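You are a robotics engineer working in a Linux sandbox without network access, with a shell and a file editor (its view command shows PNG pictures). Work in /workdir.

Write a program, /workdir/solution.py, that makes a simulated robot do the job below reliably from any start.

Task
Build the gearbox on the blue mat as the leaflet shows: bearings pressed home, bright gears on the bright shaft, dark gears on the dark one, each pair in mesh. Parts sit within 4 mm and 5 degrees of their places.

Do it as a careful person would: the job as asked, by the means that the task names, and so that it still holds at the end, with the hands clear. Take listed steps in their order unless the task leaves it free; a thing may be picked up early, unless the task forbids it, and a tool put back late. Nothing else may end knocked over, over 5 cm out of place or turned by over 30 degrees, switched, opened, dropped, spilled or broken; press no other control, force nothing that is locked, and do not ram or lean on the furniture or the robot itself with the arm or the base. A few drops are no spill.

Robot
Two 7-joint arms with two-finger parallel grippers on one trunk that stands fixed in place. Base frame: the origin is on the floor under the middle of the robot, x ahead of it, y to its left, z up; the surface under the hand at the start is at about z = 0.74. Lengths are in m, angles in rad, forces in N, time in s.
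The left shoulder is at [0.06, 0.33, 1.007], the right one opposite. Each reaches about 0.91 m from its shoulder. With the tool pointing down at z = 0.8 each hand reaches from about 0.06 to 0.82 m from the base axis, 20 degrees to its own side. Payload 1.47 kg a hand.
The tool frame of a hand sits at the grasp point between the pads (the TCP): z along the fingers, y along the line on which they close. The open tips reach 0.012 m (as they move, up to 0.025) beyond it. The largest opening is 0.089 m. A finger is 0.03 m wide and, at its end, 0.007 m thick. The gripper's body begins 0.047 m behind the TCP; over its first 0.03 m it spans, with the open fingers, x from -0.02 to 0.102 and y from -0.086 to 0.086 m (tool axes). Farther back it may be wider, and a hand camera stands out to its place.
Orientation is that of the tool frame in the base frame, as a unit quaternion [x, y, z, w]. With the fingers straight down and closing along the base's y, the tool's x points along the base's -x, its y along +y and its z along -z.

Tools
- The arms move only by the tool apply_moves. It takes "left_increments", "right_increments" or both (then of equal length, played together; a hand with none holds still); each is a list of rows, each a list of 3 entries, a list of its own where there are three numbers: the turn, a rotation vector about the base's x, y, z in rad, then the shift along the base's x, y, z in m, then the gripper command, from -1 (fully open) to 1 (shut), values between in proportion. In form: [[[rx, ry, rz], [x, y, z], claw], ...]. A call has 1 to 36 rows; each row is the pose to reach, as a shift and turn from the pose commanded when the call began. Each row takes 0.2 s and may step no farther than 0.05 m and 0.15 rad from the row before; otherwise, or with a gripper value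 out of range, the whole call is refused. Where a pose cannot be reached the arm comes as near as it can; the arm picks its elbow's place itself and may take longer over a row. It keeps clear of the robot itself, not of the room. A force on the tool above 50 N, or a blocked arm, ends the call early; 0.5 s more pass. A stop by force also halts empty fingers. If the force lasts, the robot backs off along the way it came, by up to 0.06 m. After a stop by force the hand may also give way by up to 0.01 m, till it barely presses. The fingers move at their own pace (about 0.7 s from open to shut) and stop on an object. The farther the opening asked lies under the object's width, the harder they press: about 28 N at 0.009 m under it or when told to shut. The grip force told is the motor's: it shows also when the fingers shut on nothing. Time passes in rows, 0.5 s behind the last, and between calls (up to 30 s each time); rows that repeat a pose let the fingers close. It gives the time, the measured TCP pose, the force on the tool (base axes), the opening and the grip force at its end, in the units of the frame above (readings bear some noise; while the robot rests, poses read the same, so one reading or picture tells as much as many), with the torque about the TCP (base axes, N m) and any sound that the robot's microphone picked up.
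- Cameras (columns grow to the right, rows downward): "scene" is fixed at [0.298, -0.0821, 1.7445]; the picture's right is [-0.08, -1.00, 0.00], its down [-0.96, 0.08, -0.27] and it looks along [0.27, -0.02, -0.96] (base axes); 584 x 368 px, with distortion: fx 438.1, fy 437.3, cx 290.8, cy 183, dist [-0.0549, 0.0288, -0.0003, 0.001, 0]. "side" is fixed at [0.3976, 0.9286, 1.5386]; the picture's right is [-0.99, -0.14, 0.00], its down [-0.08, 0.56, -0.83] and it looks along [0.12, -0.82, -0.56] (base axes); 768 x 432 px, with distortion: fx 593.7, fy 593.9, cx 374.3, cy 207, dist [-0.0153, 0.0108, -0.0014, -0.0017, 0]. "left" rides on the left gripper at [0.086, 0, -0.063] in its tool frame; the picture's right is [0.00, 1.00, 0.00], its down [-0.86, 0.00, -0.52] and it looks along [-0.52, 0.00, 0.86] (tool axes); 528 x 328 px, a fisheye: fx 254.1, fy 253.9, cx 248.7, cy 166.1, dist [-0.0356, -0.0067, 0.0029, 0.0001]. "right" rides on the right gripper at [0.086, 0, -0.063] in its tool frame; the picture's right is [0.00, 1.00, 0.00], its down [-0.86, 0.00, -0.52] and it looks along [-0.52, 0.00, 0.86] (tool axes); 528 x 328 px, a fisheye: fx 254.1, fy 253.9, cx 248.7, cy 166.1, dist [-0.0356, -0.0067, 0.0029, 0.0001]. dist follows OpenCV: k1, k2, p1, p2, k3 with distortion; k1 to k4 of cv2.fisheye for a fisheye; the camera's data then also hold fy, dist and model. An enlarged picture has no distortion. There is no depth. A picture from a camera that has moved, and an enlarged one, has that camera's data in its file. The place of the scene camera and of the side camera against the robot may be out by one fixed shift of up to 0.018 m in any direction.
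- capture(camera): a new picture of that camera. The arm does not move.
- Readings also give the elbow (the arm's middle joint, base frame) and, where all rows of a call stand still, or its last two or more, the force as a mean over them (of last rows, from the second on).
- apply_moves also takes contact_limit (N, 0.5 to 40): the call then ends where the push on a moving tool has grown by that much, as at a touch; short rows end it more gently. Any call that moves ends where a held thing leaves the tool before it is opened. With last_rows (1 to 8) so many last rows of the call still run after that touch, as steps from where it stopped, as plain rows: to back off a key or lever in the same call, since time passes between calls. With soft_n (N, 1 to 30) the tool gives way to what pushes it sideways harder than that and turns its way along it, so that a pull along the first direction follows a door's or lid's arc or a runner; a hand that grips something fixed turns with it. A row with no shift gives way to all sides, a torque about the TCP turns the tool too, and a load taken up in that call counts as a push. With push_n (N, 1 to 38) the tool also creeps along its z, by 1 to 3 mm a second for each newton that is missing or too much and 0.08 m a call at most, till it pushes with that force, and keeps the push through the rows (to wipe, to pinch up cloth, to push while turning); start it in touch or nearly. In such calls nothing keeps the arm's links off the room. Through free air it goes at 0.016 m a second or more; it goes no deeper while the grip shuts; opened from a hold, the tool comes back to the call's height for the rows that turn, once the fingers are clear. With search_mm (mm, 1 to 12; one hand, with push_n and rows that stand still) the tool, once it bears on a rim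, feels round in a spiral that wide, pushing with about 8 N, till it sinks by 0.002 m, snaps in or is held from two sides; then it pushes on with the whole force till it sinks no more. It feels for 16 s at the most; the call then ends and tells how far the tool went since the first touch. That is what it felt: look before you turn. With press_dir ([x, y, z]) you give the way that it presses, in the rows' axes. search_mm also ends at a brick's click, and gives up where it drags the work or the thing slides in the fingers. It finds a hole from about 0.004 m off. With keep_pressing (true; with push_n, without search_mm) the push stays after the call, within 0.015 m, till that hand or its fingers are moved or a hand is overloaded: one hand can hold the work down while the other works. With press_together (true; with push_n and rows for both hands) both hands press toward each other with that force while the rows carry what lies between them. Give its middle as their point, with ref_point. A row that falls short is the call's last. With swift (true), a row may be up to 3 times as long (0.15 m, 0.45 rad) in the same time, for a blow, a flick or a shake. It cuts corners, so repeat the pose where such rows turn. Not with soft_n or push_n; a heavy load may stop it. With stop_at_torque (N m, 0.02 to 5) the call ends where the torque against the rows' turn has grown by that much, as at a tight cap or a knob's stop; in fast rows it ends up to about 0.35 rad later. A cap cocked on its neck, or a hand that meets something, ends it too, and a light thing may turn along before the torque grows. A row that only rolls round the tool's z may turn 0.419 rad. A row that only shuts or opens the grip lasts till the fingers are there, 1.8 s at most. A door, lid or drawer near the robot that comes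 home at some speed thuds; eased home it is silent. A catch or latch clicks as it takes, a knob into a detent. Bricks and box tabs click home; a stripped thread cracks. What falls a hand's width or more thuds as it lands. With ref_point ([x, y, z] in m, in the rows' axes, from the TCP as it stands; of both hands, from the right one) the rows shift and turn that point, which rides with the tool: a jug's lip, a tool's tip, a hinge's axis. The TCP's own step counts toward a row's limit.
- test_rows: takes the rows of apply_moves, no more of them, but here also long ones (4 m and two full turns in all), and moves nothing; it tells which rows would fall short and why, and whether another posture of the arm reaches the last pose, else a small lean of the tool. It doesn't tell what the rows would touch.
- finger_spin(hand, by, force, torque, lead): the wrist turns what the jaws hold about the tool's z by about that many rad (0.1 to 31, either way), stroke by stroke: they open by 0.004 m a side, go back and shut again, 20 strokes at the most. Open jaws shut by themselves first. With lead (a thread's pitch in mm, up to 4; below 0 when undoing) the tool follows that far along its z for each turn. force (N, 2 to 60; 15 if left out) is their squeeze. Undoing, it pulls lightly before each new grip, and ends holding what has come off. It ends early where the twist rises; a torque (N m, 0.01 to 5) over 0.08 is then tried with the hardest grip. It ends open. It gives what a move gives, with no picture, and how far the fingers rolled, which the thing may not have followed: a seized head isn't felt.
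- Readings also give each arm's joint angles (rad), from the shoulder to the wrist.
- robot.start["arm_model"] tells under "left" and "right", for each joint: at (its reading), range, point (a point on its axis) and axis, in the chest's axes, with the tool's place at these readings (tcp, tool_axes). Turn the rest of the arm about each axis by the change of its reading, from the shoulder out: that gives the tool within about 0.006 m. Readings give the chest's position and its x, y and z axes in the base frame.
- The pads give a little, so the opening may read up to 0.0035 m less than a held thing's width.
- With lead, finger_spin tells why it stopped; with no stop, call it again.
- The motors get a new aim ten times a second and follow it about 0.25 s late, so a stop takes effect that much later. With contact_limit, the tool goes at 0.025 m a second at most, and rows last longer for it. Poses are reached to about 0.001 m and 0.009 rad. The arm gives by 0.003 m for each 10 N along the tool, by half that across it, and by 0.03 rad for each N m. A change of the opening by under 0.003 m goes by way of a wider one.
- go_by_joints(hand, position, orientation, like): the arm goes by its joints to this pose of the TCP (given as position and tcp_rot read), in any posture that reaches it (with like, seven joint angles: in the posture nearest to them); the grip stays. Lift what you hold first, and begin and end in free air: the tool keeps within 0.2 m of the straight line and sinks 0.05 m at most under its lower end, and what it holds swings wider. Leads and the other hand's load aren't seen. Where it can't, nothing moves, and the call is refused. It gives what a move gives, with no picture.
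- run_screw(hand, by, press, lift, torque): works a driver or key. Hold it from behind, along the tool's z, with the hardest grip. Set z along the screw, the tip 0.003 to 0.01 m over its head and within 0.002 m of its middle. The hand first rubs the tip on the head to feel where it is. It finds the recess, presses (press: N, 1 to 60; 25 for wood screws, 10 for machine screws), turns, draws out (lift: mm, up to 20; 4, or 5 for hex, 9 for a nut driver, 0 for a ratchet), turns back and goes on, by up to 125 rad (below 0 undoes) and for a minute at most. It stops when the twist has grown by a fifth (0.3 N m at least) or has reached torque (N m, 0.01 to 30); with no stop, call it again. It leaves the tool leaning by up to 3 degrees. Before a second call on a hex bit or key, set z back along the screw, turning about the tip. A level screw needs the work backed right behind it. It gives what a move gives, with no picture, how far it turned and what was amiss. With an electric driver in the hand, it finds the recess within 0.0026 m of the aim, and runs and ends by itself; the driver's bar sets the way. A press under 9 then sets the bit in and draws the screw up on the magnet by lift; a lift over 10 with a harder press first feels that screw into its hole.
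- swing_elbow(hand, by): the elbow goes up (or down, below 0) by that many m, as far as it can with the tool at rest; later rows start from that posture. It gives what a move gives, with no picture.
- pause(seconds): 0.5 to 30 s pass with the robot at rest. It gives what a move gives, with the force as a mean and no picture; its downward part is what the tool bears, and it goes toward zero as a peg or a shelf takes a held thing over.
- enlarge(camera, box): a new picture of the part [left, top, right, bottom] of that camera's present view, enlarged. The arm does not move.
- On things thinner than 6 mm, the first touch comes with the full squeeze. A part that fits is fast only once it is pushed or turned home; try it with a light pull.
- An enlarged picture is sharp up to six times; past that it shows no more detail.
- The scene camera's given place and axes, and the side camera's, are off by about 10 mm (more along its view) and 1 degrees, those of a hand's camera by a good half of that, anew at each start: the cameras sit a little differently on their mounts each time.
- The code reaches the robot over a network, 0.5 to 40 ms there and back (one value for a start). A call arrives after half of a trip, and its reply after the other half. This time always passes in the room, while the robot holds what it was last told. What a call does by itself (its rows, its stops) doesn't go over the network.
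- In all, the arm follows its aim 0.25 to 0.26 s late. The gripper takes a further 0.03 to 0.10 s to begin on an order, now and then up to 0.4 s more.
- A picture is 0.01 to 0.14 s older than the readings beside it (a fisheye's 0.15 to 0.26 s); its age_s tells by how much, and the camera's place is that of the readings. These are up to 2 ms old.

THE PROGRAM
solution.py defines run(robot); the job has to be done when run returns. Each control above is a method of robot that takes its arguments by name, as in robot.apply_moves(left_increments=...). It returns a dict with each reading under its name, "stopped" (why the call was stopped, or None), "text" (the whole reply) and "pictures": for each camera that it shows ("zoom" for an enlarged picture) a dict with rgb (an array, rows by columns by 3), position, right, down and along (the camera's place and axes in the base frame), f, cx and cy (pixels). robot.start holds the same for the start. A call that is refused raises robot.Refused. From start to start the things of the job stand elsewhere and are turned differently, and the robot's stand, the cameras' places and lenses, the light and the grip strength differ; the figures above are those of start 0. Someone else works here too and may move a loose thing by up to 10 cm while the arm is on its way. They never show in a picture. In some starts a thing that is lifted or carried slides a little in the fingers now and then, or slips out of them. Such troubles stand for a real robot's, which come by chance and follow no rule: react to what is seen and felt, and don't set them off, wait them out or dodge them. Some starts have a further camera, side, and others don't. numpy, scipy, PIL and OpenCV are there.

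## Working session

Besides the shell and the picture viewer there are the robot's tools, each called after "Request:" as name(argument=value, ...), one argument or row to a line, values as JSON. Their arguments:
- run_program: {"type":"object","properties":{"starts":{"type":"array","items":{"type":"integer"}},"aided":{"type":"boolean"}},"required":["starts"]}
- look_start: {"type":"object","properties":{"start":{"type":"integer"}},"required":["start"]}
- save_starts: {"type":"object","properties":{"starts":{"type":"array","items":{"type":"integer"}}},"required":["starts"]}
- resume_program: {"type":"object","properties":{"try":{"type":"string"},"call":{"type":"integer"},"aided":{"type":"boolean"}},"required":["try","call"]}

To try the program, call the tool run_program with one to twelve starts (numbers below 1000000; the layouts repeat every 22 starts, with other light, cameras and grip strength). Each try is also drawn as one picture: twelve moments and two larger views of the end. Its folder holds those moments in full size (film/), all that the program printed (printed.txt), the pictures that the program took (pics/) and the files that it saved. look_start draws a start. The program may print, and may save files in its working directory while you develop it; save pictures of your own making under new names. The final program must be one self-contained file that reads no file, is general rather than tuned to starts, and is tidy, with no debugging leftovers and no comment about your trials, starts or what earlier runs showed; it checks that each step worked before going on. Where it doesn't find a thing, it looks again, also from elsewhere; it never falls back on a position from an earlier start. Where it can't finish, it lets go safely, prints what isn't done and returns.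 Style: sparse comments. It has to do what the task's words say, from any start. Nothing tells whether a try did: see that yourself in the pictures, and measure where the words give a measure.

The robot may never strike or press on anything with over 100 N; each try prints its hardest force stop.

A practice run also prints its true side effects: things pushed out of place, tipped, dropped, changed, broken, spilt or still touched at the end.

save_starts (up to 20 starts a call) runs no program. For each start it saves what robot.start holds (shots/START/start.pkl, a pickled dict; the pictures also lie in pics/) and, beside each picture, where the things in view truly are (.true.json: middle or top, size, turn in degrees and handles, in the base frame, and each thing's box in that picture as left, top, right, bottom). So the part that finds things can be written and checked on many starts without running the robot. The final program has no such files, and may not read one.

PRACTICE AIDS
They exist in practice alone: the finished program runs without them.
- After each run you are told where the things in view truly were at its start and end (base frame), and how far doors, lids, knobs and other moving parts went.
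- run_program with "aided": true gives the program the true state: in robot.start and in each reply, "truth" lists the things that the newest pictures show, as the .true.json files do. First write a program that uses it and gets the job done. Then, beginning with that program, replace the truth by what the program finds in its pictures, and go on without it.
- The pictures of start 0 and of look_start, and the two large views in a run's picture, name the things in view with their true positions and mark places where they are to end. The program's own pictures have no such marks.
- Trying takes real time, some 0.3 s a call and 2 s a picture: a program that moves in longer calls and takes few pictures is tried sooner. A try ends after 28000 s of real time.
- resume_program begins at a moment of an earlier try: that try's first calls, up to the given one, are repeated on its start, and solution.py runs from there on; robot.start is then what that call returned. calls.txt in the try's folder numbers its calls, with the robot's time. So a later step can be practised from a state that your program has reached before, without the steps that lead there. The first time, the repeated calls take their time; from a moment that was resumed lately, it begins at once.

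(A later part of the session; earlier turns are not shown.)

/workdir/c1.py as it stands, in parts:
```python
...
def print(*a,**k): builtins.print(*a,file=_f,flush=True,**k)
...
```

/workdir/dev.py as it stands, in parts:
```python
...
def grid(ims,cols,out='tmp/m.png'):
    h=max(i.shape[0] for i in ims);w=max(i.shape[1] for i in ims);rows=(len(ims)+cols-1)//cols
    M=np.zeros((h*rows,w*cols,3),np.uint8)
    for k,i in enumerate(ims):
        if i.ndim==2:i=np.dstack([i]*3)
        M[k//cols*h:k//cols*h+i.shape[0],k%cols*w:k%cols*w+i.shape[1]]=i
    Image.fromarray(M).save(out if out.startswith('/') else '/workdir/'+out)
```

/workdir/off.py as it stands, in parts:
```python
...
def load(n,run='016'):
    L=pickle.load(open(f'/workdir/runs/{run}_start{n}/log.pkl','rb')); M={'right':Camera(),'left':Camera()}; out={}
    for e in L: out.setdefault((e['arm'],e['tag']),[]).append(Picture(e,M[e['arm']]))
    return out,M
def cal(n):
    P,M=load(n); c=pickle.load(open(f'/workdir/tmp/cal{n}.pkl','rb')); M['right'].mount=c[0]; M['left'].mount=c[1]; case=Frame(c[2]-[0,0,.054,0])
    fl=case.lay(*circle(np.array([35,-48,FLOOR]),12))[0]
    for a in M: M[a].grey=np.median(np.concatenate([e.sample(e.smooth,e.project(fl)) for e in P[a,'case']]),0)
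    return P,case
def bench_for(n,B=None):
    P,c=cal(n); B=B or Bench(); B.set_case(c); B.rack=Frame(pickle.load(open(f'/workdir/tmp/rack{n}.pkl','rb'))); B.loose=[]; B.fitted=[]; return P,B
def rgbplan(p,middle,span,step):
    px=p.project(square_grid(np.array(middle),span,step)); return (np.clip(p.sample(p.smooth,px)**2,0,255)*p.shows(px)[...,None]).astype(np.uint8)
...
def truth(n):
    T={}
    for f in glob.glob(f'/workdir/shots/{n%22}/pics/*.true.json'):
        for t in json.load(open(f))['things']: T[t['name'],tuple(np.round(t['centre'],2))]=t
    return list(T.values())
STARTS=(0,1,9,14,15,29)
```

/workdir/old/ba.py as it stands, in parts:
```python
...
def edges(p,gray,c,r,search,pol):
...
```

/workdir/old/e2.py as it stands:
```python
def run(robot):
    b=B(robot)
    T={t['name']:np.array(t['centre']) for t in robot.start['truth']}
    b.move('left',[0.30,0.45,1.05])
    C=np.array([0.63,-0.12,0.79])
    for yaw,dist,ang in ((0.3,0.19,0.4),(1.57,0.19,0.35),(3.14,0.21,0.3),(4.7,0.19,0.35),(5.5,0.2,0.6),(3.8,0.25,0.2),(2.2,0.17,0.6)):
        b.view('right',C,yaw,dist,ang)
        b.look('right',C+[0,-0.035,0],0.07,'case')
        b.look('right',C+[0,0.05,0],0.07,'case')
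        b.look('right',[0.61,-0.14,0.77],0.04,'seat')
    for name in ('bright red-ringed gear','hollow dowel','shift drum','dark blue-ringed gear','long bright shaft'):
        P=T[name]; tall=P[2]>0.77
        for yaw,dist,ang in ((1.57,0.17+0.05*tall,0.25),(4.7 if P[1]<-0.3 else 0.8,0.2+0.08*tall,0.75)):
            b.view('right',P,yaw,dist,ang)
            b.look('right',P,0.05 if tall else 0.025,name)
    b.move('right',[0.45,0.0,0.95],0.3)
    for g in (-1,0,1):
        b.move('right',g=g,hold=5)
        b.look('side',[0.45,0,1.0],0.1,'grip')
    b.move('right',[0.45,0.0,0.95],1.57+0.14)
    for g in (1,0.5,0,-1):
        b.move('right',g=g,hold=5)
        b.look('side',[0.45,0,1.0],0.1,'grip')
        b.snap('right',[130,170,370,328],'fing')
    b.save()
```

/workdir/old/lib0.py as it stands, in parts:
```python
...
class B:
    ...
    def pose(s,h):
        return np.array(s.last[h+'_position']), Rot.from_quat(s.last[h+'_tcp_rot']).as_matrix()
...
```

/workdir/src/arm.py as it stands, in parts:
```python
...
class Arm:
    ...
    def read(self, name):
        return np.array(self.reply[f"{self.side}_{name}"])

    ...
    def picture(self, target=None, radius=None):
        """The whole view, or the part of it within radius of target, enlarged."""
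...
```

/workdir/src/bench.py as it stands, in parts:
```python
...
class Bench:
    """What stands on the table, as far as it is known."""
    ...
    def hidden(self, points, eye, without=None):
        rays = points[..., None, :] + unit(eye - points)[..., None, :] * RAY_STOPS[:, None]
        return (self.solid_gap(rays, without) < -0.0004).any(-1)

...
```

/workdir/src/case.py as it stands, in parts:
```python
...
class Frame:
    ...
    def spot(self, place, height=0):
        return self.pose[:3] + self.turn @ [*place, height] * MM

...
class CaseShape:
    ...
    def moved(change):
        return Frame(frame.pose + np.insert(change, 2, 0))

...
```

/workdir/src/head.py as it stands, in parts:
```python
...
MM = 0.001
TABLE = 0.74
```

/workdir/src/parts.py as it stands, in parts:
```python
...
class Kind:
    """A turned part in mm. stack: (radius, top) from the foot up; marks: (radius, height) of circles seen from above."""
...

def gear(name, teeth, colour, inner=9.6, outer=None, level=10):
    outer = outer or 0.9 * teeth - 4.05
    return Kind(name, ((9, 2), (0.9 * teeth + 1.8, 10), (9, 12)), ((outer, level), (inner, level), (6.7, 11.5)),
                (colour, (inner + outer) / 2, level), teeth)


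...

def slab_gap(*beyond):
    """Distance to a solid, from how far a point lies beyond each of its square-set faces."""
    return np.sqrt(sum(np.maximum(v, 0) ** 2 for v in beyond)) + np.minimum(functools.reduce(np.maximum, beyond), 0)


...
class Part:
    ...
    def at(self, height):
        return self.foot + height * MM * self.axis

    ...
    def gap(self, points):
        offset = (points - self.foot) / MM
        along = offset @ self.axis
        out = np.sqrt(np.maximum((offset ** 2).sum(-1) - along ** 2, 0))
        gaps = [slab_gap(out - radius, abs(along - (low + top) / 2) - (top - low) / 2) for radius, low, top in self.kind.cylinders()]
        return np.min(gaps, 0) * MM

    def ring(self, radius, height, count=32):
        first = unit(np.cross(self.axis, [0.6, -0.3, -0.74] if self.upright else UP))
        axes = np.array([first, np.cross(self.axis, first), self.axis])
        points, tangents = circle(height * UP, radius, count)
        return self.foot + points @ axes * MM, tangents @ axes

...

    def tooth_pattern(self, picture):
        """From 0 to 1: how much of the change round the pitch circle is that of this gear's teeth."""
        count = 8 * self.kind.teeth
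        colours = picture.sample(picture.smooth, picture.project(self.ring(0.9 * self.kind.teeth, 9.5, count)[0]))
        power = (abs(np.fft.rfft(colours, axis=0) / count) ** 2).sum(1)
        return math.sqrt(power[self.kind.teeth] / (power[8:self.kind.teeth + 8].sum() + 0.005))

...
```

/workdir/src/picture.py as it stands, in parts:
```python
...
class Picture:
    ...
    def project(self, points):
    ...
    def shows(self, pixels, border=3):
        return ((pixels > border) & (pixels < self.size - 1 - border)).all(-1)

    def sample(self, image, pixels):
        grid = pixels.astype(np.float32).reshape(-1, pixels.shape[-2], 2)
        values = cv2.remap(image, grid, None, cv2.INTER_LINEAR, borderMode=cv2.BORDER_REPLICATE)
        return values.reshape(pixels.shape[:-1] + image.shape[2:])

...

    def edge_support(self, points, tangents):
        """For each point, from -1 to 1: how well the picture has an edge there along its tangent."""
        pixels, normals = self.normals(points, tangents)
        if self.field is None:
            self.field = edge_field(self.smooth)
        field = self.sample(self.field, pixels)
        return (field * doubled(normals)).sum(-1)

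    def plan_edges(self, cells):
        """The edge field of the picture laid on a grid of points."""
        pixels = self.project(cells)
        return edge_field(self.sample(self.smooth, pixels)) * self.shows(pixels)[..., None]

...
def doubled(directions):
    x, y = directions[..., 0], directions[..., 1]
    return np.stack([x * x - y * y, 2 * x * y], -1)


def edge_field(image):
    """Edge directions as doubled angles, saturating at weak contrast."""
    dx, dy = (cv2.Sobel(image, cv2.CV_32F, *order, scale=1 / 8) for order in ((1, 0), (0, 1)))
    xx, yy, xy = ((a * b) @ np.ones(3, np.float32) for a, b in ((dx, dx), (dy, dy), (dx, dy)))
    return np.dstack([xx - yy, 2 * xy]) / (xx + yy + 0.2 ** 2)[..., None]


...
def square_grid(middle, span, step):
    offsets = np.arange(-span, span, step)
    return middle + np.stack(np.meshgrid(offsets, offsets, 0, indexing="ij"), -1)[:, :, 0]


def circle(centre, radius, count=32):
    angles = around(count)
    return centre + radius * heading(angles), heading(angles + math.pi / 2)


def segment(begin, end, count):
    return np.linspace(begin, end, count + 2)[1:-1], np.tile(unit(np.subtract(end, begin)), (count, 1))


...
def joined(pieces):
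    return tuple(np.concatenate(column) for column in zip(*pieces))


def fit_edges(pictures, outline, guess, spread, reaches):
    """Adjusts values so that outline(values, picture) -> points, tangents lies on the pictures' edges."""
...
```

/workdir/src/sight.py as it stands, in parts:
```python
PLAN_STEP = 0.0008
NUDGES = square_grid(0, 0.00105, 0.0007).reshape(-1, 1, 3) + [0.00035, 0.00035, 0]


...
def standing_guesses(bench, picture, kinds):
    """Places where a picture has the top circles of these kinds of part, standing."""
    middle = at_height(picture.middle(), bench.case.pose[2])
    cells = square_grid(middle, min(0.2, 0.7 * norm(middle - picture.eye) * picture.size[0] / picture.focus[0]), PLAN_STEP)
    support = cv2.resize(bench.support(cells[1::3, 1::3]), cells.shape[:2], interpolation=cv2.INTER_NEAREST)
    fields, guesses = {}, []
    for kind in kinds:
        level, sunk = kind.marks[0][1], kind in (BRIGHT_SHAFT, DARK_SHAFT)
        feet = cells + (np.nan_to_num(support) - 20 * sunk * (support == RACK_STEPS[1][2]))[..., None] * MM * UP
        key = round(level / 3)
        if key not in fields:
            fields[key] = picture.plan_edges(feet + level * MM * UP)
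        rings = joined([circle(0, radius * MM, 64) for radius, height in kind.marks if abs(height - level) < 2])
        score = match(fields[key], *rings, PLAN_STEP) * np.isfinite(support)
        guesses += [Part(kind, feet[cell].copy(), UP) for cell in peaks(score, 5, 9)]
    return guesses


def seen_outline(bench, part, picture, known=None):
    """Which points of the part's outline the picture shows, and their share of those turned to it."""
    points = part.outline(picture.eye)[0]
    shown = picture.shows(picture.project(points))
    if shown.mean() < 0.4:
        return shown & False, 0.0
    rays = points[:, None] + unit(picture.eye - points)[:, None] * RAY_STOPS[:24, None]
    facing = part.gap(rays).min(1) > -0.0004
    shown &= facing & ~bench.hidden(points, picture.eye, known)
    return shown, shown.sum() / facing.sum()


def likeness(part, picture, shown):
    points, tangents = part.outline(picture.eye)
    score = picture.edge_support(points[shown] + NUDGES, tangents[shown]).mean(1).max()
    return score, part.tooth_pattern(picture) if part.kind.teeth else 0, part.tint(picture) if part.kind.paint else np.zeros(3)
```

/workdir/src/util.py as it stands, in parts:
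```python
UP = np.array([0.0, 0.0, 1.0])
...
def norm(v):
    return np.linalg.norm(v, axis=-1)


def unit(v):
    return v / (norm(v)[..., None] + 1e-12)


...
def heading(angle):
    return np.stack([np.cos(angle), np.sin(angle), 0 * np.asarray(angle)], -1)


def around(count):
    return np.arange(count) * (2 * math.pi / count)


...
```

```bash
cd /workdir; cat > tmp/p.py <<'E'
exec(open('/workdir/off.py').read())
rows=pickle.load(open('/workdir/tmp/rows.pkl','rb')); kinds=list(dict.fromkeys(KIT))
for k in kinds[6:]:
    R=[r for r in rows if r[1]==k.name]; tr=[r for r in R if r[2]<0.003]; fa=[r for r in R if r[2]>0.006]
    q=lambda v:np.percentile(v,[0,10,50,100],axis=0).T
    print(f'{k.name:20s}',len(tr),'e',q([r[5] for r in tr]),'t',q([r[6] for r in tr]) if k.teeth else '','| false e',np.percentile([r[5] for r in fa],[90,100]),'t',np.percentile([r[6] for r in fa],[90,100]) if k.teeth else '', '| tint',(100*q([r[7] for r in tr])[:,[0,2,3]]).round().astype(int).tolist() if k.paint else '')
for n in STARTS:
    P,B=bench_for(n,B if 'B' in dir() else None); p=P['right','case'][1]; g=p.camera.grey
    def tint(pts): c=np.median(p.sample(p.smooth,p.project(pts)),0)/g; return (100*(c/c.sum()-1/3)).round(1),c.mean().round(2)
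    print(n,g,'mat',tint(B.case.lay(*circle(np.array([0,0,0]),110))[0]),'wood',tint(B.case.lay(*circle(np.array([-62,72,17]),11))[0]))
E
timeout 100 python tmp/p.py
```

```text
spindle              6 e [0.6  0.62 0.7  0.76] t  | false e [0.52 0.89] t  | tint [[6, 6, 7], [2, 2, 2], [-9, -9, -9]]
kick pinion          7 e [0.96 0.96 0.96 0.98] t [0.55 0.65 0.74 0.89] | false e [0.91 0.98] t [0.4  0.95] | tint [[0, 1, 1], [0, 0, 0], [-1, -1, 0]]
bright red gear      22 e [0.72 0.74 0.79 0.9 ] t [0.29 0.43 0.79 0.97] | false e [0.94 0.97] t [0.28 0.48] | tint [[3, 5, 8], [-4, -3, -2], [-4, -2, -1]]
bright yellow gear   12 e [0.8  0.81 0.88 0.92] t [0.58 0.72 0.79 0.95] | false e [0.92 0.98] t [0.21 0.44] | tint [[5, 6, 9], [2, 3, 5], [-14, -9, -6]]
bright green gear    13 e [0.91 0.93 0.94 0.97] t [0.62 0.73 0.86 0.96] | false e [0.89 0.97] t [0.36 0.8 ] | tint [[-8, -7, -5], [7, 8, 10], [-2, -2, -1]]
bright blue gear     11 e [0.87 0.88 0.92 0.95] t [0.51 0.64 0.92 0.97] | false e [0.88 0.96] t [0.39 0.65] | tint [[-11, -10, -7], [-2, -2, -2], [8, 11, 12]]
dark red gear        10 e [0.92 0.95 0.96 0.97] t [0.23 0.27 0.57 0.76] | false e [0.76 0.93] t [0.21 0.37] | tint [[10, 13, 16], [-7, -6, -5], [-8, -7, -5]]
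dark yellow gear     16 e [0.4  0.53 0.77 0.93] t [0.13 0.31 0.58 0.65] | false e [0.74 0.86] t [0.34 0.56] | tint [[4, 8, 9], [2, 4, 5], [-15, -12, -6]]
dark green gear      22 e [0.65 0.72 0.85 0.92] t [0.39 0.45 0.61 0.75] | false e [0.79 0.94] t [0.38 0.67] | tint [[-10, -8, -5], [7, 10, 11], [-2, -2, -1]]
dark blue gear       13 e [0.85 0.93 0.96 0.97] t [0.49 0.51 0.61 0.74] | false e [0.88 0.98] t [0.36 0.61] | tint [[-11, -10, -8], [-2, -2, -2], [10, 11, 13]]
0 [11.64 11.83 12.08] mat (array([-2.1,  0.2,  2. ], dtype=float32), 0.79) wood (array([ 0.5, -0.1, -0.4], dtype=float32), 1.07)
1 [11.88 11.94 12.13] mat (array([-2.8,  0.1,  2.7], dtype=float32), 0.78) wood (array([ 0.5, -0.2, -0.3], dtype=float32), 1.04)
9 [11.34 12.1  12.67] mat (array([-2.5, -0.1,  2.7], dtype=float32), 0.7) wood (array([ 0.1, -0.1, -0.1], dtype=float32), 1.14)
14 [11.68 12.04 12.39] mat (array([-3.2, -0.4,  3.6], dtype=float32), 0.74) wood (array([ 0.2, -0.1, -0.1], dtype=float32), 1.01)
15 [12.06 12.4  12.75] mat (array([-3.9,  0.4,  3.5], dtype=float32), 0.77) wood (array([ 0.3, -0. , -0.3], dtype=float32), 1.05)
29 [12.24 12.49 12.77] mat (array([-3.6, -0.5,  4.1], dtype=float32), 0.76) wood (array([ 0.1, -0.1, -0. ], dtype=float32), 1.17)
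```

```bash
cd /workdir; cat > tmp/p.py <<'E'
exec(open('/workdir/off.py').read())
rows=pickle.load(open('/workdir/tmp/rows.pkl','rb')); kinds=[BEARING,COLLAR,PINION,*BRIGHT_GEARS,*DARK_GEARS]; B=Bench(); ims=[]; PS={}
for k in kinds:
    R=[r for r in rows if r[1]==k.name]; tr=[r for r in R if r[2]<0.003 and r[4]>0.97]
    if k is BEARING: tr=[r for r in R if r[7][0]>0.06 and r[5]>0.9 and r[7][1]<0 and r[7][0]<0.1 and r[4]>.97]
    best=[]
    for r in tr:
        if r[0] not in PS: P,_=cal(r[0]); PS[r[0]]=P['right','tile']+P['right','case']+P['left','tile']
        p=PS[r[0]][r[-1]]; d=p.eye-r[3]; best.append((norm(d)/p.focus[0]*(2-unit(d)[2])**3*(1.5 if r[0] in(0,15) else 1),r,p))
    _,r,p=min(best,key=lambda a:a[0]); part=Part(k,r[3],UP)
    v=fit_edges([p],lambda v,_:part.moved([*v,0]).ring(*k.marks[0],64),np.zeros(2),np.full(2,.002),(3,2)); part=part.moved([*v,0])
    ims.append(rgbplan(p,part.at(k.marks[0][1]),0.032,0.0002)); rs=np.arange(4,k.radius+1,0.1)
    prof=np.array([p.sample(p.smooth,p.project(part.ring(x,k.marks[0][1],96)[0])).mean(0) for x in rs]); g=norm(np.gradient(prof,axis=0))
    print(k.name,[(round(rs[i],1),round(g[i]*10,1)) for i in range(1,len(rs)-1) if g[i]>g[i-1] and g[i]>=g[i+1] and g[i]>0.06],k.marks[:2])
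grid(ims,6)
E
timeout 100 python tmp/p.py
```

```text
bearing [(5.7, 7.6), (8.1, 4.2), (11.9, 4.1), (13.9, 4.9)] ((11.7, 10), (7.9, 10))
collar [(6.5, 6.7), (11.0, 4.2)] ((11, 8.6), (6.7, 8.6))
kick pinion [(6.5, 4.5), (9.8, 3.3), (15.6, 3.7), (17.3, 1.5), (17.6, 1.5), (20.2, 0.7), (20.6, 0.7)] ((15.75, 10), (9.6, 10))
bright red gear [(4.4, 0.7), (6.4, 5.1), (8.7, 3.4), (11.7, 1.3), (12.3, 1.3), (13.1, 1.2), (13.5, 1.2)] ((8.9, 12), (7.3, 12))
bright yellow gear [(5.0, 3.5), (6.8, 1.6), (7.1, 1.6), (7.8, 1.8), (10.7, 0.6), (10.9, 0.6), (13.4, 0.8), (14.0, 0.9), (14.3, 0.9), (14.6, 1.0), (15.5, 0.9), (16.2, 0.7), (16.9, 0.7)] ((11.25, 10), (9.6, 10))
bright green gear [(6.3, 5.0), (6.5, 5.0), (9.0, 3.3), (14.3, 2.8), (16.0, 1.5), (17.3, 0.9), (18.8, 1.5), (19.1, 1.4), (19.4, 1.5)] ((13.95, 10), (9.6, 10))
bright blue gear [(4.2, 0.9), (6.3, 6.4), (6.7, 6.4), (7.2, 5.9), (10.3, 4.1), (14.6, 2.8), (14.8, 2.7), (15.5, 2.4), (15.9, 2.4), (16.3, 2.4), (18.1, 1.8), (19.5, 2.8), (20.8, 1.7), (21.1, 1.7), (21.4, 1.7), (22.0, 1.5), (22.3, 1.4), (23.3, 1.0)] ((16.65, 10), (9.6, 10))
dark red gear [(6.6, 2.1), (14.1, 2.0), (20.2, 2.2), (29.1, 1.2), (29.4, 1.2), (29.7, 1.2)] ((19.9, 10), (14, 10))
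dark yellow gear [(4.9, 0.9), (5.5, 1.0), (6.1, 1.2), (6.5, 1.2), (7.9, 0.7), (10.3, 1.9), (10.8, 1.8), (12.6, 1.2), (13.2, 1.3), (14.0, 1.3), (16.7, 1.6), (16.9, 1.6), (17.5, 1.4), (18.4, 1.3), (20.1, 1.8), (26.2, 1.1)] ((20.25, 10), (9.6, 10))
dark green gear [(7.2, 5.0), (10.2, 1.9), (11.9, 1.7), (15.5, 0.8), (16.0, 0.9), (16.2, 0.9), (16.5, 0.9), (16.8, 0.9), (17.2, 0.9), (19.4, 0.6), (20.2, 0.9)] ((17.55, 10), (9.6, 10))
dark blue gear [(6.6, 3.1), (9.5, 2.8), (15.0, 3.4)] ((14.850000000000001, 10), (9.6, 10))
```

View /workdir/tmp/m.png

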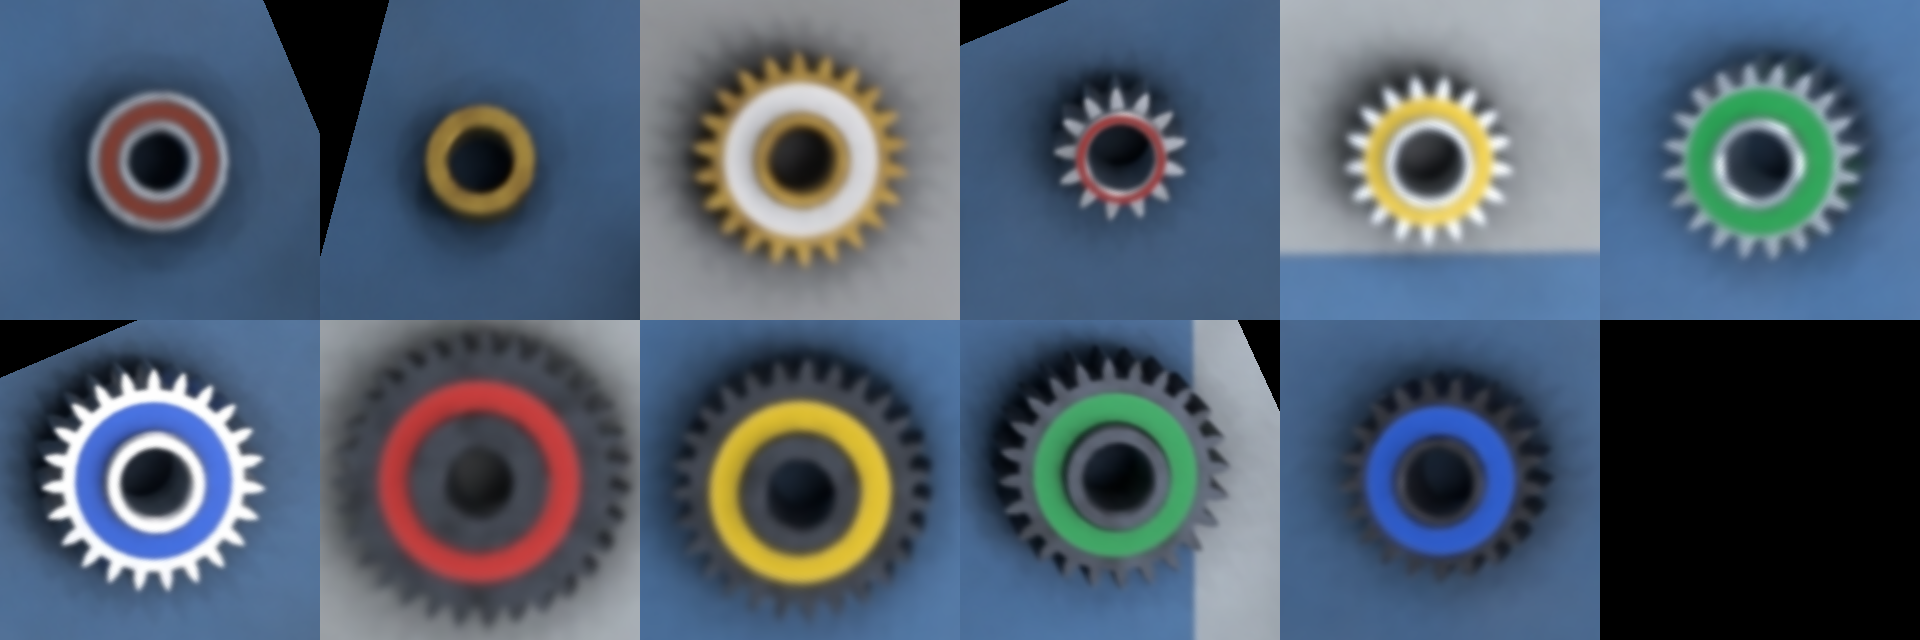

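```bash
cd /workdir; cat > tmp/p.py <<'E'
exec(open('/workdir/off.py').read())
rows=pickle.load(open('/workdir/tmp/rows.pkl','rb')); PS={}
G={PINION:(9.8,15.6),BRIGHT_GEARS[0]:(7,8.8),BRIGHT_GEARS[1]:(8.6,12.8),BRIGHT_GEARS[2]:(9,14.5),BRIGHT_GEARS[3]:(9.8,15.8),DARK_GEARS[0]:(14,20.2),DARK_GEARS[1]:(12.4,18.3),DARK_GEARS[2]:(10.6,16.4),DARK_GEARS[3]:(9.5,15)}
for k,(a,b) in G.items():
    out=[]
    for r in [r for r in rows if r[1]==k.name and r[2]<0.003 and r[4]>0.97]:
        if r[0] not in PS: P,_=cal(r[0]); PS[r[0]]=P['right','tile']+P['right','case']+P['left','tile']
        p=PS[r[0]][r[-1]]; part=Part(k,r[3],UP); h=k.marks[0][1]
        v=fit_edges([p],lambda v,_:joined([part.moved([*v[:2],0]).ring(b+v[2]*1e3,h,64)]),np.zeros(3),np.full(3,.003),(5,3,2)); part=part.moved([*v[:2],0])
        w=fit_edges([p],lambda v,_:part.moved([*v[:2],0]).ring(a+v[2]*1e3,h+v[3]*1e3,64),np.zeros(4),np.array([1e-6,1e-6,.003,.003]),(3,2))
        out.append((b+v[2]*1e3,a+w[2]*1e3,h+w[3]*1e3))
    print(k.name,len(out),np.median(out,0),np.std(out,0))
E
timeout 100 python tmp/p.py
```

```text
kick pinion 5 [15.74  9.72 10.14] [0.32 0.16 0.31]
bright red gear 20 [ 8.72  6.29 12.14] [1.09 0.51 0.96]
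bright yellow gear 12 [12.93  8.87 10.02] [0.3  0.63 1.03]
bright green gear 12 [14.17  9.17 11.32] [0.14 0.25 0.33]
bright blue gear 10 [15.56 10.07 11.28] [0.12 0.17 0.48]
dark red gear 9 [20.14 14.41 10.29] [0.09 0.14 0.15]
dark yellow gear 15 [18.12 12.37 10.5 ] [0.39 0.22 0.09]
dark green gear 18 [16.46 11.03 10.46] [0.15 0.15 0.13]
dark blue gear 12 [15.15  9.05 10.12] [0.21 0.5  0.46]
```

```bash
cd /workdir; python - <<'E'
s=open('src/parts.py').read()
a=s.index('def gear('); b=s.index('def slab_gap')
s=s[:a]+'''def gear(name, teeth, colour, inner, outer, level=10.2):
    stack = (9, 2), (0.9 * teeth + 1.8, 10), (9, 12)
    return Kind(name, stack, ((outer, level), (inner, level), (6.6, 11.5)), (colour, inner, outer, level), teeth)


def shaft(name, length, colour):
    return Kind(name, ((6, 20), (9, 23), (6.5, length)), ((4.6, length), (6.5, length - 1.7), (9, 23)), (colour,))


BEARING = Kind("bearing", ((14, 10),), ((11.8, 10), (8, 10), (14, 9.5), (5.9, 9.5)), ("seal", 8, 11.8, 10))
COLLAR = Kind("collar", ((11, 9),), ((11, 8.6), (6.6, 8.6)), ("gold", 6.6, 11, 9))
DOWEL = Kind("dowel", ((5, 20),), ((5, 19), (3.2, 19)))
DRUM = Kind("shift drum", ((6, 16), (16, 68), (6, 84)), ((15.8, 67.7), (6, 83)))
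BRIGHT_SHAFT, DARK_SHAFT, SPINDLE = shaft("bright shaft", 102, "bright"), shaft("dark shaft", 92, "dark"), shaft("spindle", 62, "gold")
PINION = replace(gear("kick pinion", 22, "gold", 9.7, 15.7), paint=("gold", 6.6, 9.3, 12))
BRIGHT_GEARS = (gear("bright red gear", 13, "seal", 7.2, 8.8, 12), gear("bright yellow gear", 17, "gold", 9, 12.8),
                gear("bright green gear", 20, "green", 9.2, 14.2), gear("bright blue gear", 23, "blue", 9.9, 15.6))
DARK_GEARS = (gear("dark red gear", 31, "red", 14.4, 20.1), gear("dark yellow gear", 27, "gold", 12.4, 18.1),
              gear("dark green gear", 24, "green", 11, 16.5), gear("dark blue gear", 21, "blue", 9.3, 15.1))
KIT = [BEARING, COLLAR, DOWEL] * 2 + [DRUM, BRIGHT_SHAFT, DARK_SHAFT, SPINDLE, PINION, *BRIGHT_GEARS, *DARK_GEARS]


'''+s[b:]
s=s[:s.index('    def tooth_pattern')].rstrip()+'\n'
open('src/parts.py','w').write(s)
s=open('src/picture.py').read()
a=s.index('    def edge_support'); b=s.index('    def plan_edges')
s=s[:a]+'''    def edge_support(self, points, tangents, width=None):
        """For each point, from -1 to 1: how well there is an edge along its tangent, peaking within width if given."""
        pixels, normals = self.normals(points, tangents)
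        if self.field is None:
            self.field = edge_field(self.smooth)
        support = (self.sample(self.field, pixels) * doubled(normals)).sum(-1)
        if width is None:
            return support
        stride = normals * np.maximum(width * self.focus[0] / norm(points - self.eye), 0.8)[..., None]
        colours = np.array([self.sample(self.smooth, pixels + step * stride) for step in np.arange(-2.5, 3)])
        slopes = (np.diff(colours, axis=0) ** 2).sum(-1)
        return support * np.maximum(slopes[2], 0.5 * slopes[1:4].max(0)) / (slopes.max(0) + 1e-6)

    def colour(self, points):
        return np.median(self.sample(self.smooth, self.project(points)), 0) / self.camera.grey

'''+s[b:]
open('src/picture.py','w').write(s)
s=open('src/sight.py').read()
s=s.replace('''NUDGES = square_grid(0, 0.00105, 0.0007).reshape(-1, 1, 3) + [0.00035, 0.00035, 0]
''','''NUDGES = np.concatenate([[[0, 0, 0]], 0.0005 * heading(around(6)), 0.001 * heading(around(8))])[:, None]
LEAST_TINTS = {"red": (0.07, -0.033, -0.037), "seal": (0.036, -0.016, -0.02), "gold": (0.036, 0.014, -0.05),
               "green": (-0.04, 0.05, -0.01), "blue": (-0.06, -0.012, 0.072)}
''')
s=s.replace('''        level, sunk = kind.marks[0][1], kind in (BRIGHT_SHAFT, DARK_SHAFT)
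        feet = cells + (np.nan_to_num(support) - 20 * sunk * (support == RACK_STEPS[1][2]))[..., None] * MM * UP
        key = round(level / 3)
''','''        if kind in (BRIGHT_SHAFT, DARK_SHAFT, SPINDLE) and bench.rack:
            guesses += [Part(kind, bench.rack.spot((x, y), top - 20), UP) for x, y, top, _ in RACK_HOLES if top > 20]
        level = kind.marks[0][1]
        key = round(level / 3)
''').replace('''    fields, guesses = {}, []
''','''    feet = cells + np.nan_to_num(support)[..., None] * MM * UP
    fields, guesses = {}, []
''')
s=s[:s.index('def seen_outline')]+'''def seen_outline(bench, part, picture, known=None):
    """Which points of the part's outline the picture shows; None if too few."""
    points = part.outline(picture.eye)[0]
    shown = picture.shows(picture.project(points))
    if shown.mean() < 0.5 or not picture.shows(picture.project(part.at(part.kind.height))):
        return None
    rays = points[:, None] + unit(picture.eye - points)[:, None] * RAY_STOPS[:24, None]
    facing = part.gap(rays).min(1) > -0.0004
    shown &= facing & ~bench.hidden(points, picture.eye, known)
    return shown if shown.sum() > 0.55 * facing.sum() else None


def paint_match(part, picture):
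    if part.kind.paint is None:
        return 1.0
    name, *band = part.kind.paint
    if band:
        inner, outer, level = band
        radii = 0.7 * inner + 0.3 * outer, 0.3 * inner + 0.7 * outer, outer + 1.4
        colours = np.array([picture.colour(part.ring(radius, level)[0]) for radius in radii])
    else:
        colours = picture.colour(segment(part.at(25), part.at(part.kind.height - 2), 20)[0])[None]
    if name in ("bright", "dark"):
        return np.clip(0.5 + (colours.mean() - 0.66) * (5 if name == "bright" else -5), 0, 1)
    least = np.array(LEAST_TINTS[name])
    tints = colours / (colours.sum(1, keepdims=True) + 1e-6) - 1 / 3
    amounts = tints @ least / (least @ least)
    amount, hue = amounts[:2].min(), unit(tints[:2].mean(0)) @ unit(least)
    ends = np.clip(3.2 - 3.2 * amounts[2] / max(amount, 1e-6), 0, 1) if band else 1
    return np.clip(2 * amount - 0.8, 0, 1) * np.clip((hue - 0.86) / 0.09, 0, 1) * ends


def tooth_match(part, picture):
    teeth = part.kind.teeth
    if not teeth:
        return 1.0
    colours = picture.sample(picture.smooth, picture.project(part.ring(0.9 * teeth, 9.5, 8 * teeth)[0]))
    power = (abs(np.fft.rfft(colours, axis=0) / len(colours)) ** 2).sum(1)
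    return min(1.0, 0.4 + 1.2 * math.sqrt(power[teeth] / (power[8:teeth + 8].sum() + 0.005)))


def likeness(bench, part, picture, known=None):
    """From 0 to 1: how much the picture looks like the part there; None if it doesn't show that place."""
    shown = seen_outline(bench, part, picture, known)
    if shown is None:
        return None
    points, tangents = (values[shown] for values in part.outline(picture.eye))
    support = picture.edge_support(points + NUDGES, tangents, 0.0007).mean(1)
    nudged = part.moved(NUDGES[support.argmax(), 0])
    return max(support.max(), 0) * paint_match(nudged, picture) * tooth_match(nudged, picture)


def refined(bench, part, pictures, known=None, spread=(0.003, 0.003, 1e-5, 1e-5, 1e-5, 1e-5), widths=(0.0015, 0.0008)):
    """The part shifted and turned, as far as spread allows, onto the pictures' edges."""
    shown = {picture: mask for picture in pictures if (mask := seen_outline(bench, part, picture, known)) is not None}
    if not shown:
        return part

    def outline(change, picture):
        return [values[shown[picture]] for values in part.moved(change[:3], change[3:]).outline(picture.eye)]

    scale = np.mean([picture.focus[0] / norm(picture.eye - part.centre) for picture in shown])
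    change = fit_edges(list(shown), outline, np.zeros(6), np.array(spread), [max(1.5, width * scale) for width in widths])
    return part.moved(change[:3], change[3:])


def rate(bench, part, pictures):
    """Sets the part's score; one sight alone counts for less, more so for a part with no colour of its own."""
    scores = [score for picture in pictures if (score := likeness(bench, part, picture)) is not None]
    part.score = sum(scores) / (len(scores) + (0.15 if part.kind.paint and not part.kind.slender else 0.5))
    return part


def overlaps(bench, part):
    balls = part.balls()
    return any((other.gap(balls[:, :3]) - balls[:, 3]).min() < -0.003 for other in bench.loose + bench.fitted)
'''
open('src/sight.py','w').write(s)
E
cat > tmp/t.py <<'E'
exec(open('/workdir/off.py').read())
B=Bench(); kinds=list(dict.fromkeys(KIT))
for n in [int(a) for a in sys.argv[1:]] or STARTS:
    P,B=bench_for(n,B); T=truth(n); ps=P['right','tile']+P['right','case']; t=time.time(); G=[]
    for p in ps:
        for g in standing_guesses(B,p,kinds):
            if paint_match(g,p)>0.2 and not any(o.kind==g.kind and norm(o.foot-g.foot)<0.002 for o in G) and (likeness(B,g,p) or 0)>0.22: G.append(g)
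    t1=time.time(); G=[rate(B,refined(B,g,ps),ps) for g in G]; t2=time.time(); left=list(KIT); rej={}
    for g in sorted(G,key=lambda g:-g.score):
        if overlaps(B,g):
            if not any(o.kind==g.kind and norm(o.foot-g.foot)<.004 for o in B.loose): rej.setdefault('ov '+g.kind.name,round(g.score,2))
        elif g.kind in left: left.remove(g.kind); B.loose.append(g)
        else: rej.setdefault(g.kind.name,round(g.score,2))
    def err(g):
        d=min(T,key=lambda x:norm(np.array(x['centre'])-g.centre)); e=norm((np.array(d['centre'])-g.centre)[:2])*1e3
        return '' if e<1.6 and d['name'].split()[-1]==g.kind.name.split()[-1] else f'({e:.0f})'
    print(n,len(G),round(t1-t),round(t2-t1),' '.join(f"{g.kind.name.replace('bright','b').replace('dark','d').replace(' gear','').replace(' ','')}:{g.score:.2f}{err(g)}" for g in B.loose),'\n   missing',[k.name for k in left],'rej',dict(list(rej.items())[:6]))
E
( ulimit -v 3000000; timeout 400 python -u tmp/t.py 2>&1 | cut -c1-400 )
```

```text
0 124 8 28 dred:0.88(2) bblue:0.86 collar:0.79(2) collar:0.78 dyellow:0.78 kickpinion:0.76 dgreen:0.67 bearing:0.67(132) dblue:0.64 bearing:0.61(152) byellow:0.60 bgreen:0.56 shiftdrum:0.42(2) bshaft:0.41 dowel:0.41 dshaft:0.41(2) dowel:0.36(47) bred:0.34 spindle:0.27(6) 
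   missing [] rej {'ov bright blue gear': 0.37, 'ov dark blue gear': 0.37, 'ov dowel': 0.31, 'shift drum': 0.27, 'ov bright shaft': 0.25, 'dowel': 0.23}
1 119 11 29 kickpinion:0.82(2) collar:0.80 dred:0.75 byellow:0.70 bearing:0.69(139) bgreen:0.68 dblue:0.67 collar:0.66 dowel:0.65(69) dyellow:0.64 bearing:0.59(65) dgreen:0.58(2) bblue:0.47 bred:0.46(2) bshaft:0.45 spindle:0.44 dowel:0.44 dshaft:0.44 shiftdrum:0.36 
   missing [] rej {'ov bright blue gear': 0.43, 'ov collar': 0.29, 'shift drum': 0.27, 'ov dark blue gear': 0.26, 'ov dowel': 0.26, 'dowel': 0.25}
9 110 12 28 collar:0.90(2) dyellow:0.89(2) collar:0.88 bblue:0.84 dgreen:0.83 bearing:0.82(82) dblue:0.78 dred:0.76 bearing:0.74(115) kickpinion:0.73(82) bgreen:0.69(2) dowel:0.64 bred:0.58 dowel:0.56 byellow:0.53 spindle:0.42 bshaft:0.42 dshaft:0.41 shiftdrum:0.18(45) 
   missing [] rej {'ov dark blue gear': 0.47, 'ov bright blue gear': 0.4, 'ov collar': 0.32, 'bright shaft': 0.28, 'dowel': 0.27, 'ov bright shaft': 0.26}
14 133 12 44 collar:0.83 bblue:0.83 dred:0.82 bearing:0.81(59) collar:0.81 bearing:0.80(128) dgreen:0.80(2) dblue:0.76 dyellow:0.74 bgreen:0.73 kickpinion:0.72(108) byellow:0.63 dowel:0.61 shiftdrum:0.51 spindle:0.45 dowel:0.45 dshaft:0.43 bred:0.37 bshaft:0.33(2) 
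   missing [] rej {'ov bright blue gear': 0.46, 'ov dark blue gear': 0.41, 'ov collar': 0.34, 'shift drum': 0.32, 'ov dowel': 0.27, 'ov dark green gear': 0.26}
15 120 12 36 collar:0.92 dyellow:0.90(2) collar:0.89 kickpinion:0.86 dgreen:0.82 dblue:0.81(2) bblue:0.80 bearing:0.76(137) bgreen:0.72(3) byellow:0.72 dowel:0.71(52) dowel:0.65 bearing:0.65(133) dred:0.63 bred:0.52 spindle:0.46 bshaft:0.42 shiftdrum:0.37 dshaft:0.28 
   missing [] rej {'ov bright blue gear': 0.56, 'ov dark blue gear': 0.46, 'ov dowel': 0.3, 'shift drum': 0.28, 'bright shaft': 0.26, 'ov collar': 0.26}
29 127 11 36 collar:0.84(2) collar:0.78 bearing:0.77(61) bearing:0.73(163) dblue:0.71(3) dgreen:0.69 dowel:0.63 dyellow:0.62 kickpinion:0.62(99) byellow:0.59 spindle:0.52 dowel:0.52 dred:0.52 bblue:0.48(4) dshaft:0.41 bgreen:0.37(5) bshaft:0.37(2) shiftdrum:0.33 bred:0.26 
   missing [] rej {'ov bright blue gear': 0.48, 'ov dark blue gear': 0.36, 'ov bright green gear': 0.34, 'bright shaft': 0.29, 'ov collar': 0.29, 'ov spindle': 0.28}
```

```bash
cd /workdir; cat > tmp/v.py <<'E'
exec(open('/workdir/off.py').read())
B=Bench(); ims=[]; K={'shift drum':DRUM,'short yellow-plated spindle':SPINDLE,'long bright shaft':BRIGHT_SHAFT,'dark shaft':DARK_SHAFT,'bright red-ringed gear':BRIGHT_GEARS[0]}
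def crop(p,part,txt,half=None):
    q=p.project(part.centre); s=(half or max(part.kind.height*0.5,part.kind.radius*1.3))*MM*p.focus[0]/norm(p.eye-part.centre); k=110/s
    im=cv2.warpAffine(p.rgb,np.array([[k,0,110-k*q[0]],[0,k,110-k*q[1]]]),(220,220),flags=cv2.INTER_CUBIC)
    sh=seen_outline(B,part,p)
    for u in (p.project(part.outline(p.eye)[0][sh])-q)*k+110:
        if (0<u).all() and (u<219).all(): im[int(round(u[1])),int(round(u[0]))]=(255,0,255)
    cv2.putText(im,txt,(2,14),0,0.45,(255,255,0)); return im
for n in (0,15,29):
    P,B=bench_for(n,B); ps=P['right','tile']+P['right','case']
    for t in truth(n):
        if t['name'] in K:
            g=Part(K[t['name']],np.array([*t['centre'][:2],t['foot_top_z'][0]+B.case.pose[2]-TABLE]),UP); g=refined(B,g,ps); c=0
            for p in ps:
                s=likeness(B,g,p)
                if s is not None and c<3: c+=1; ims.append(crop(p,g,f'{n} {s:.2f} p{paint_match(g,p):.2f} t{tooth_match(g,p):.2f}'))
grid(ims,8)
E
timeout 200 python tmp/v.py
```

```text
(no output)
```

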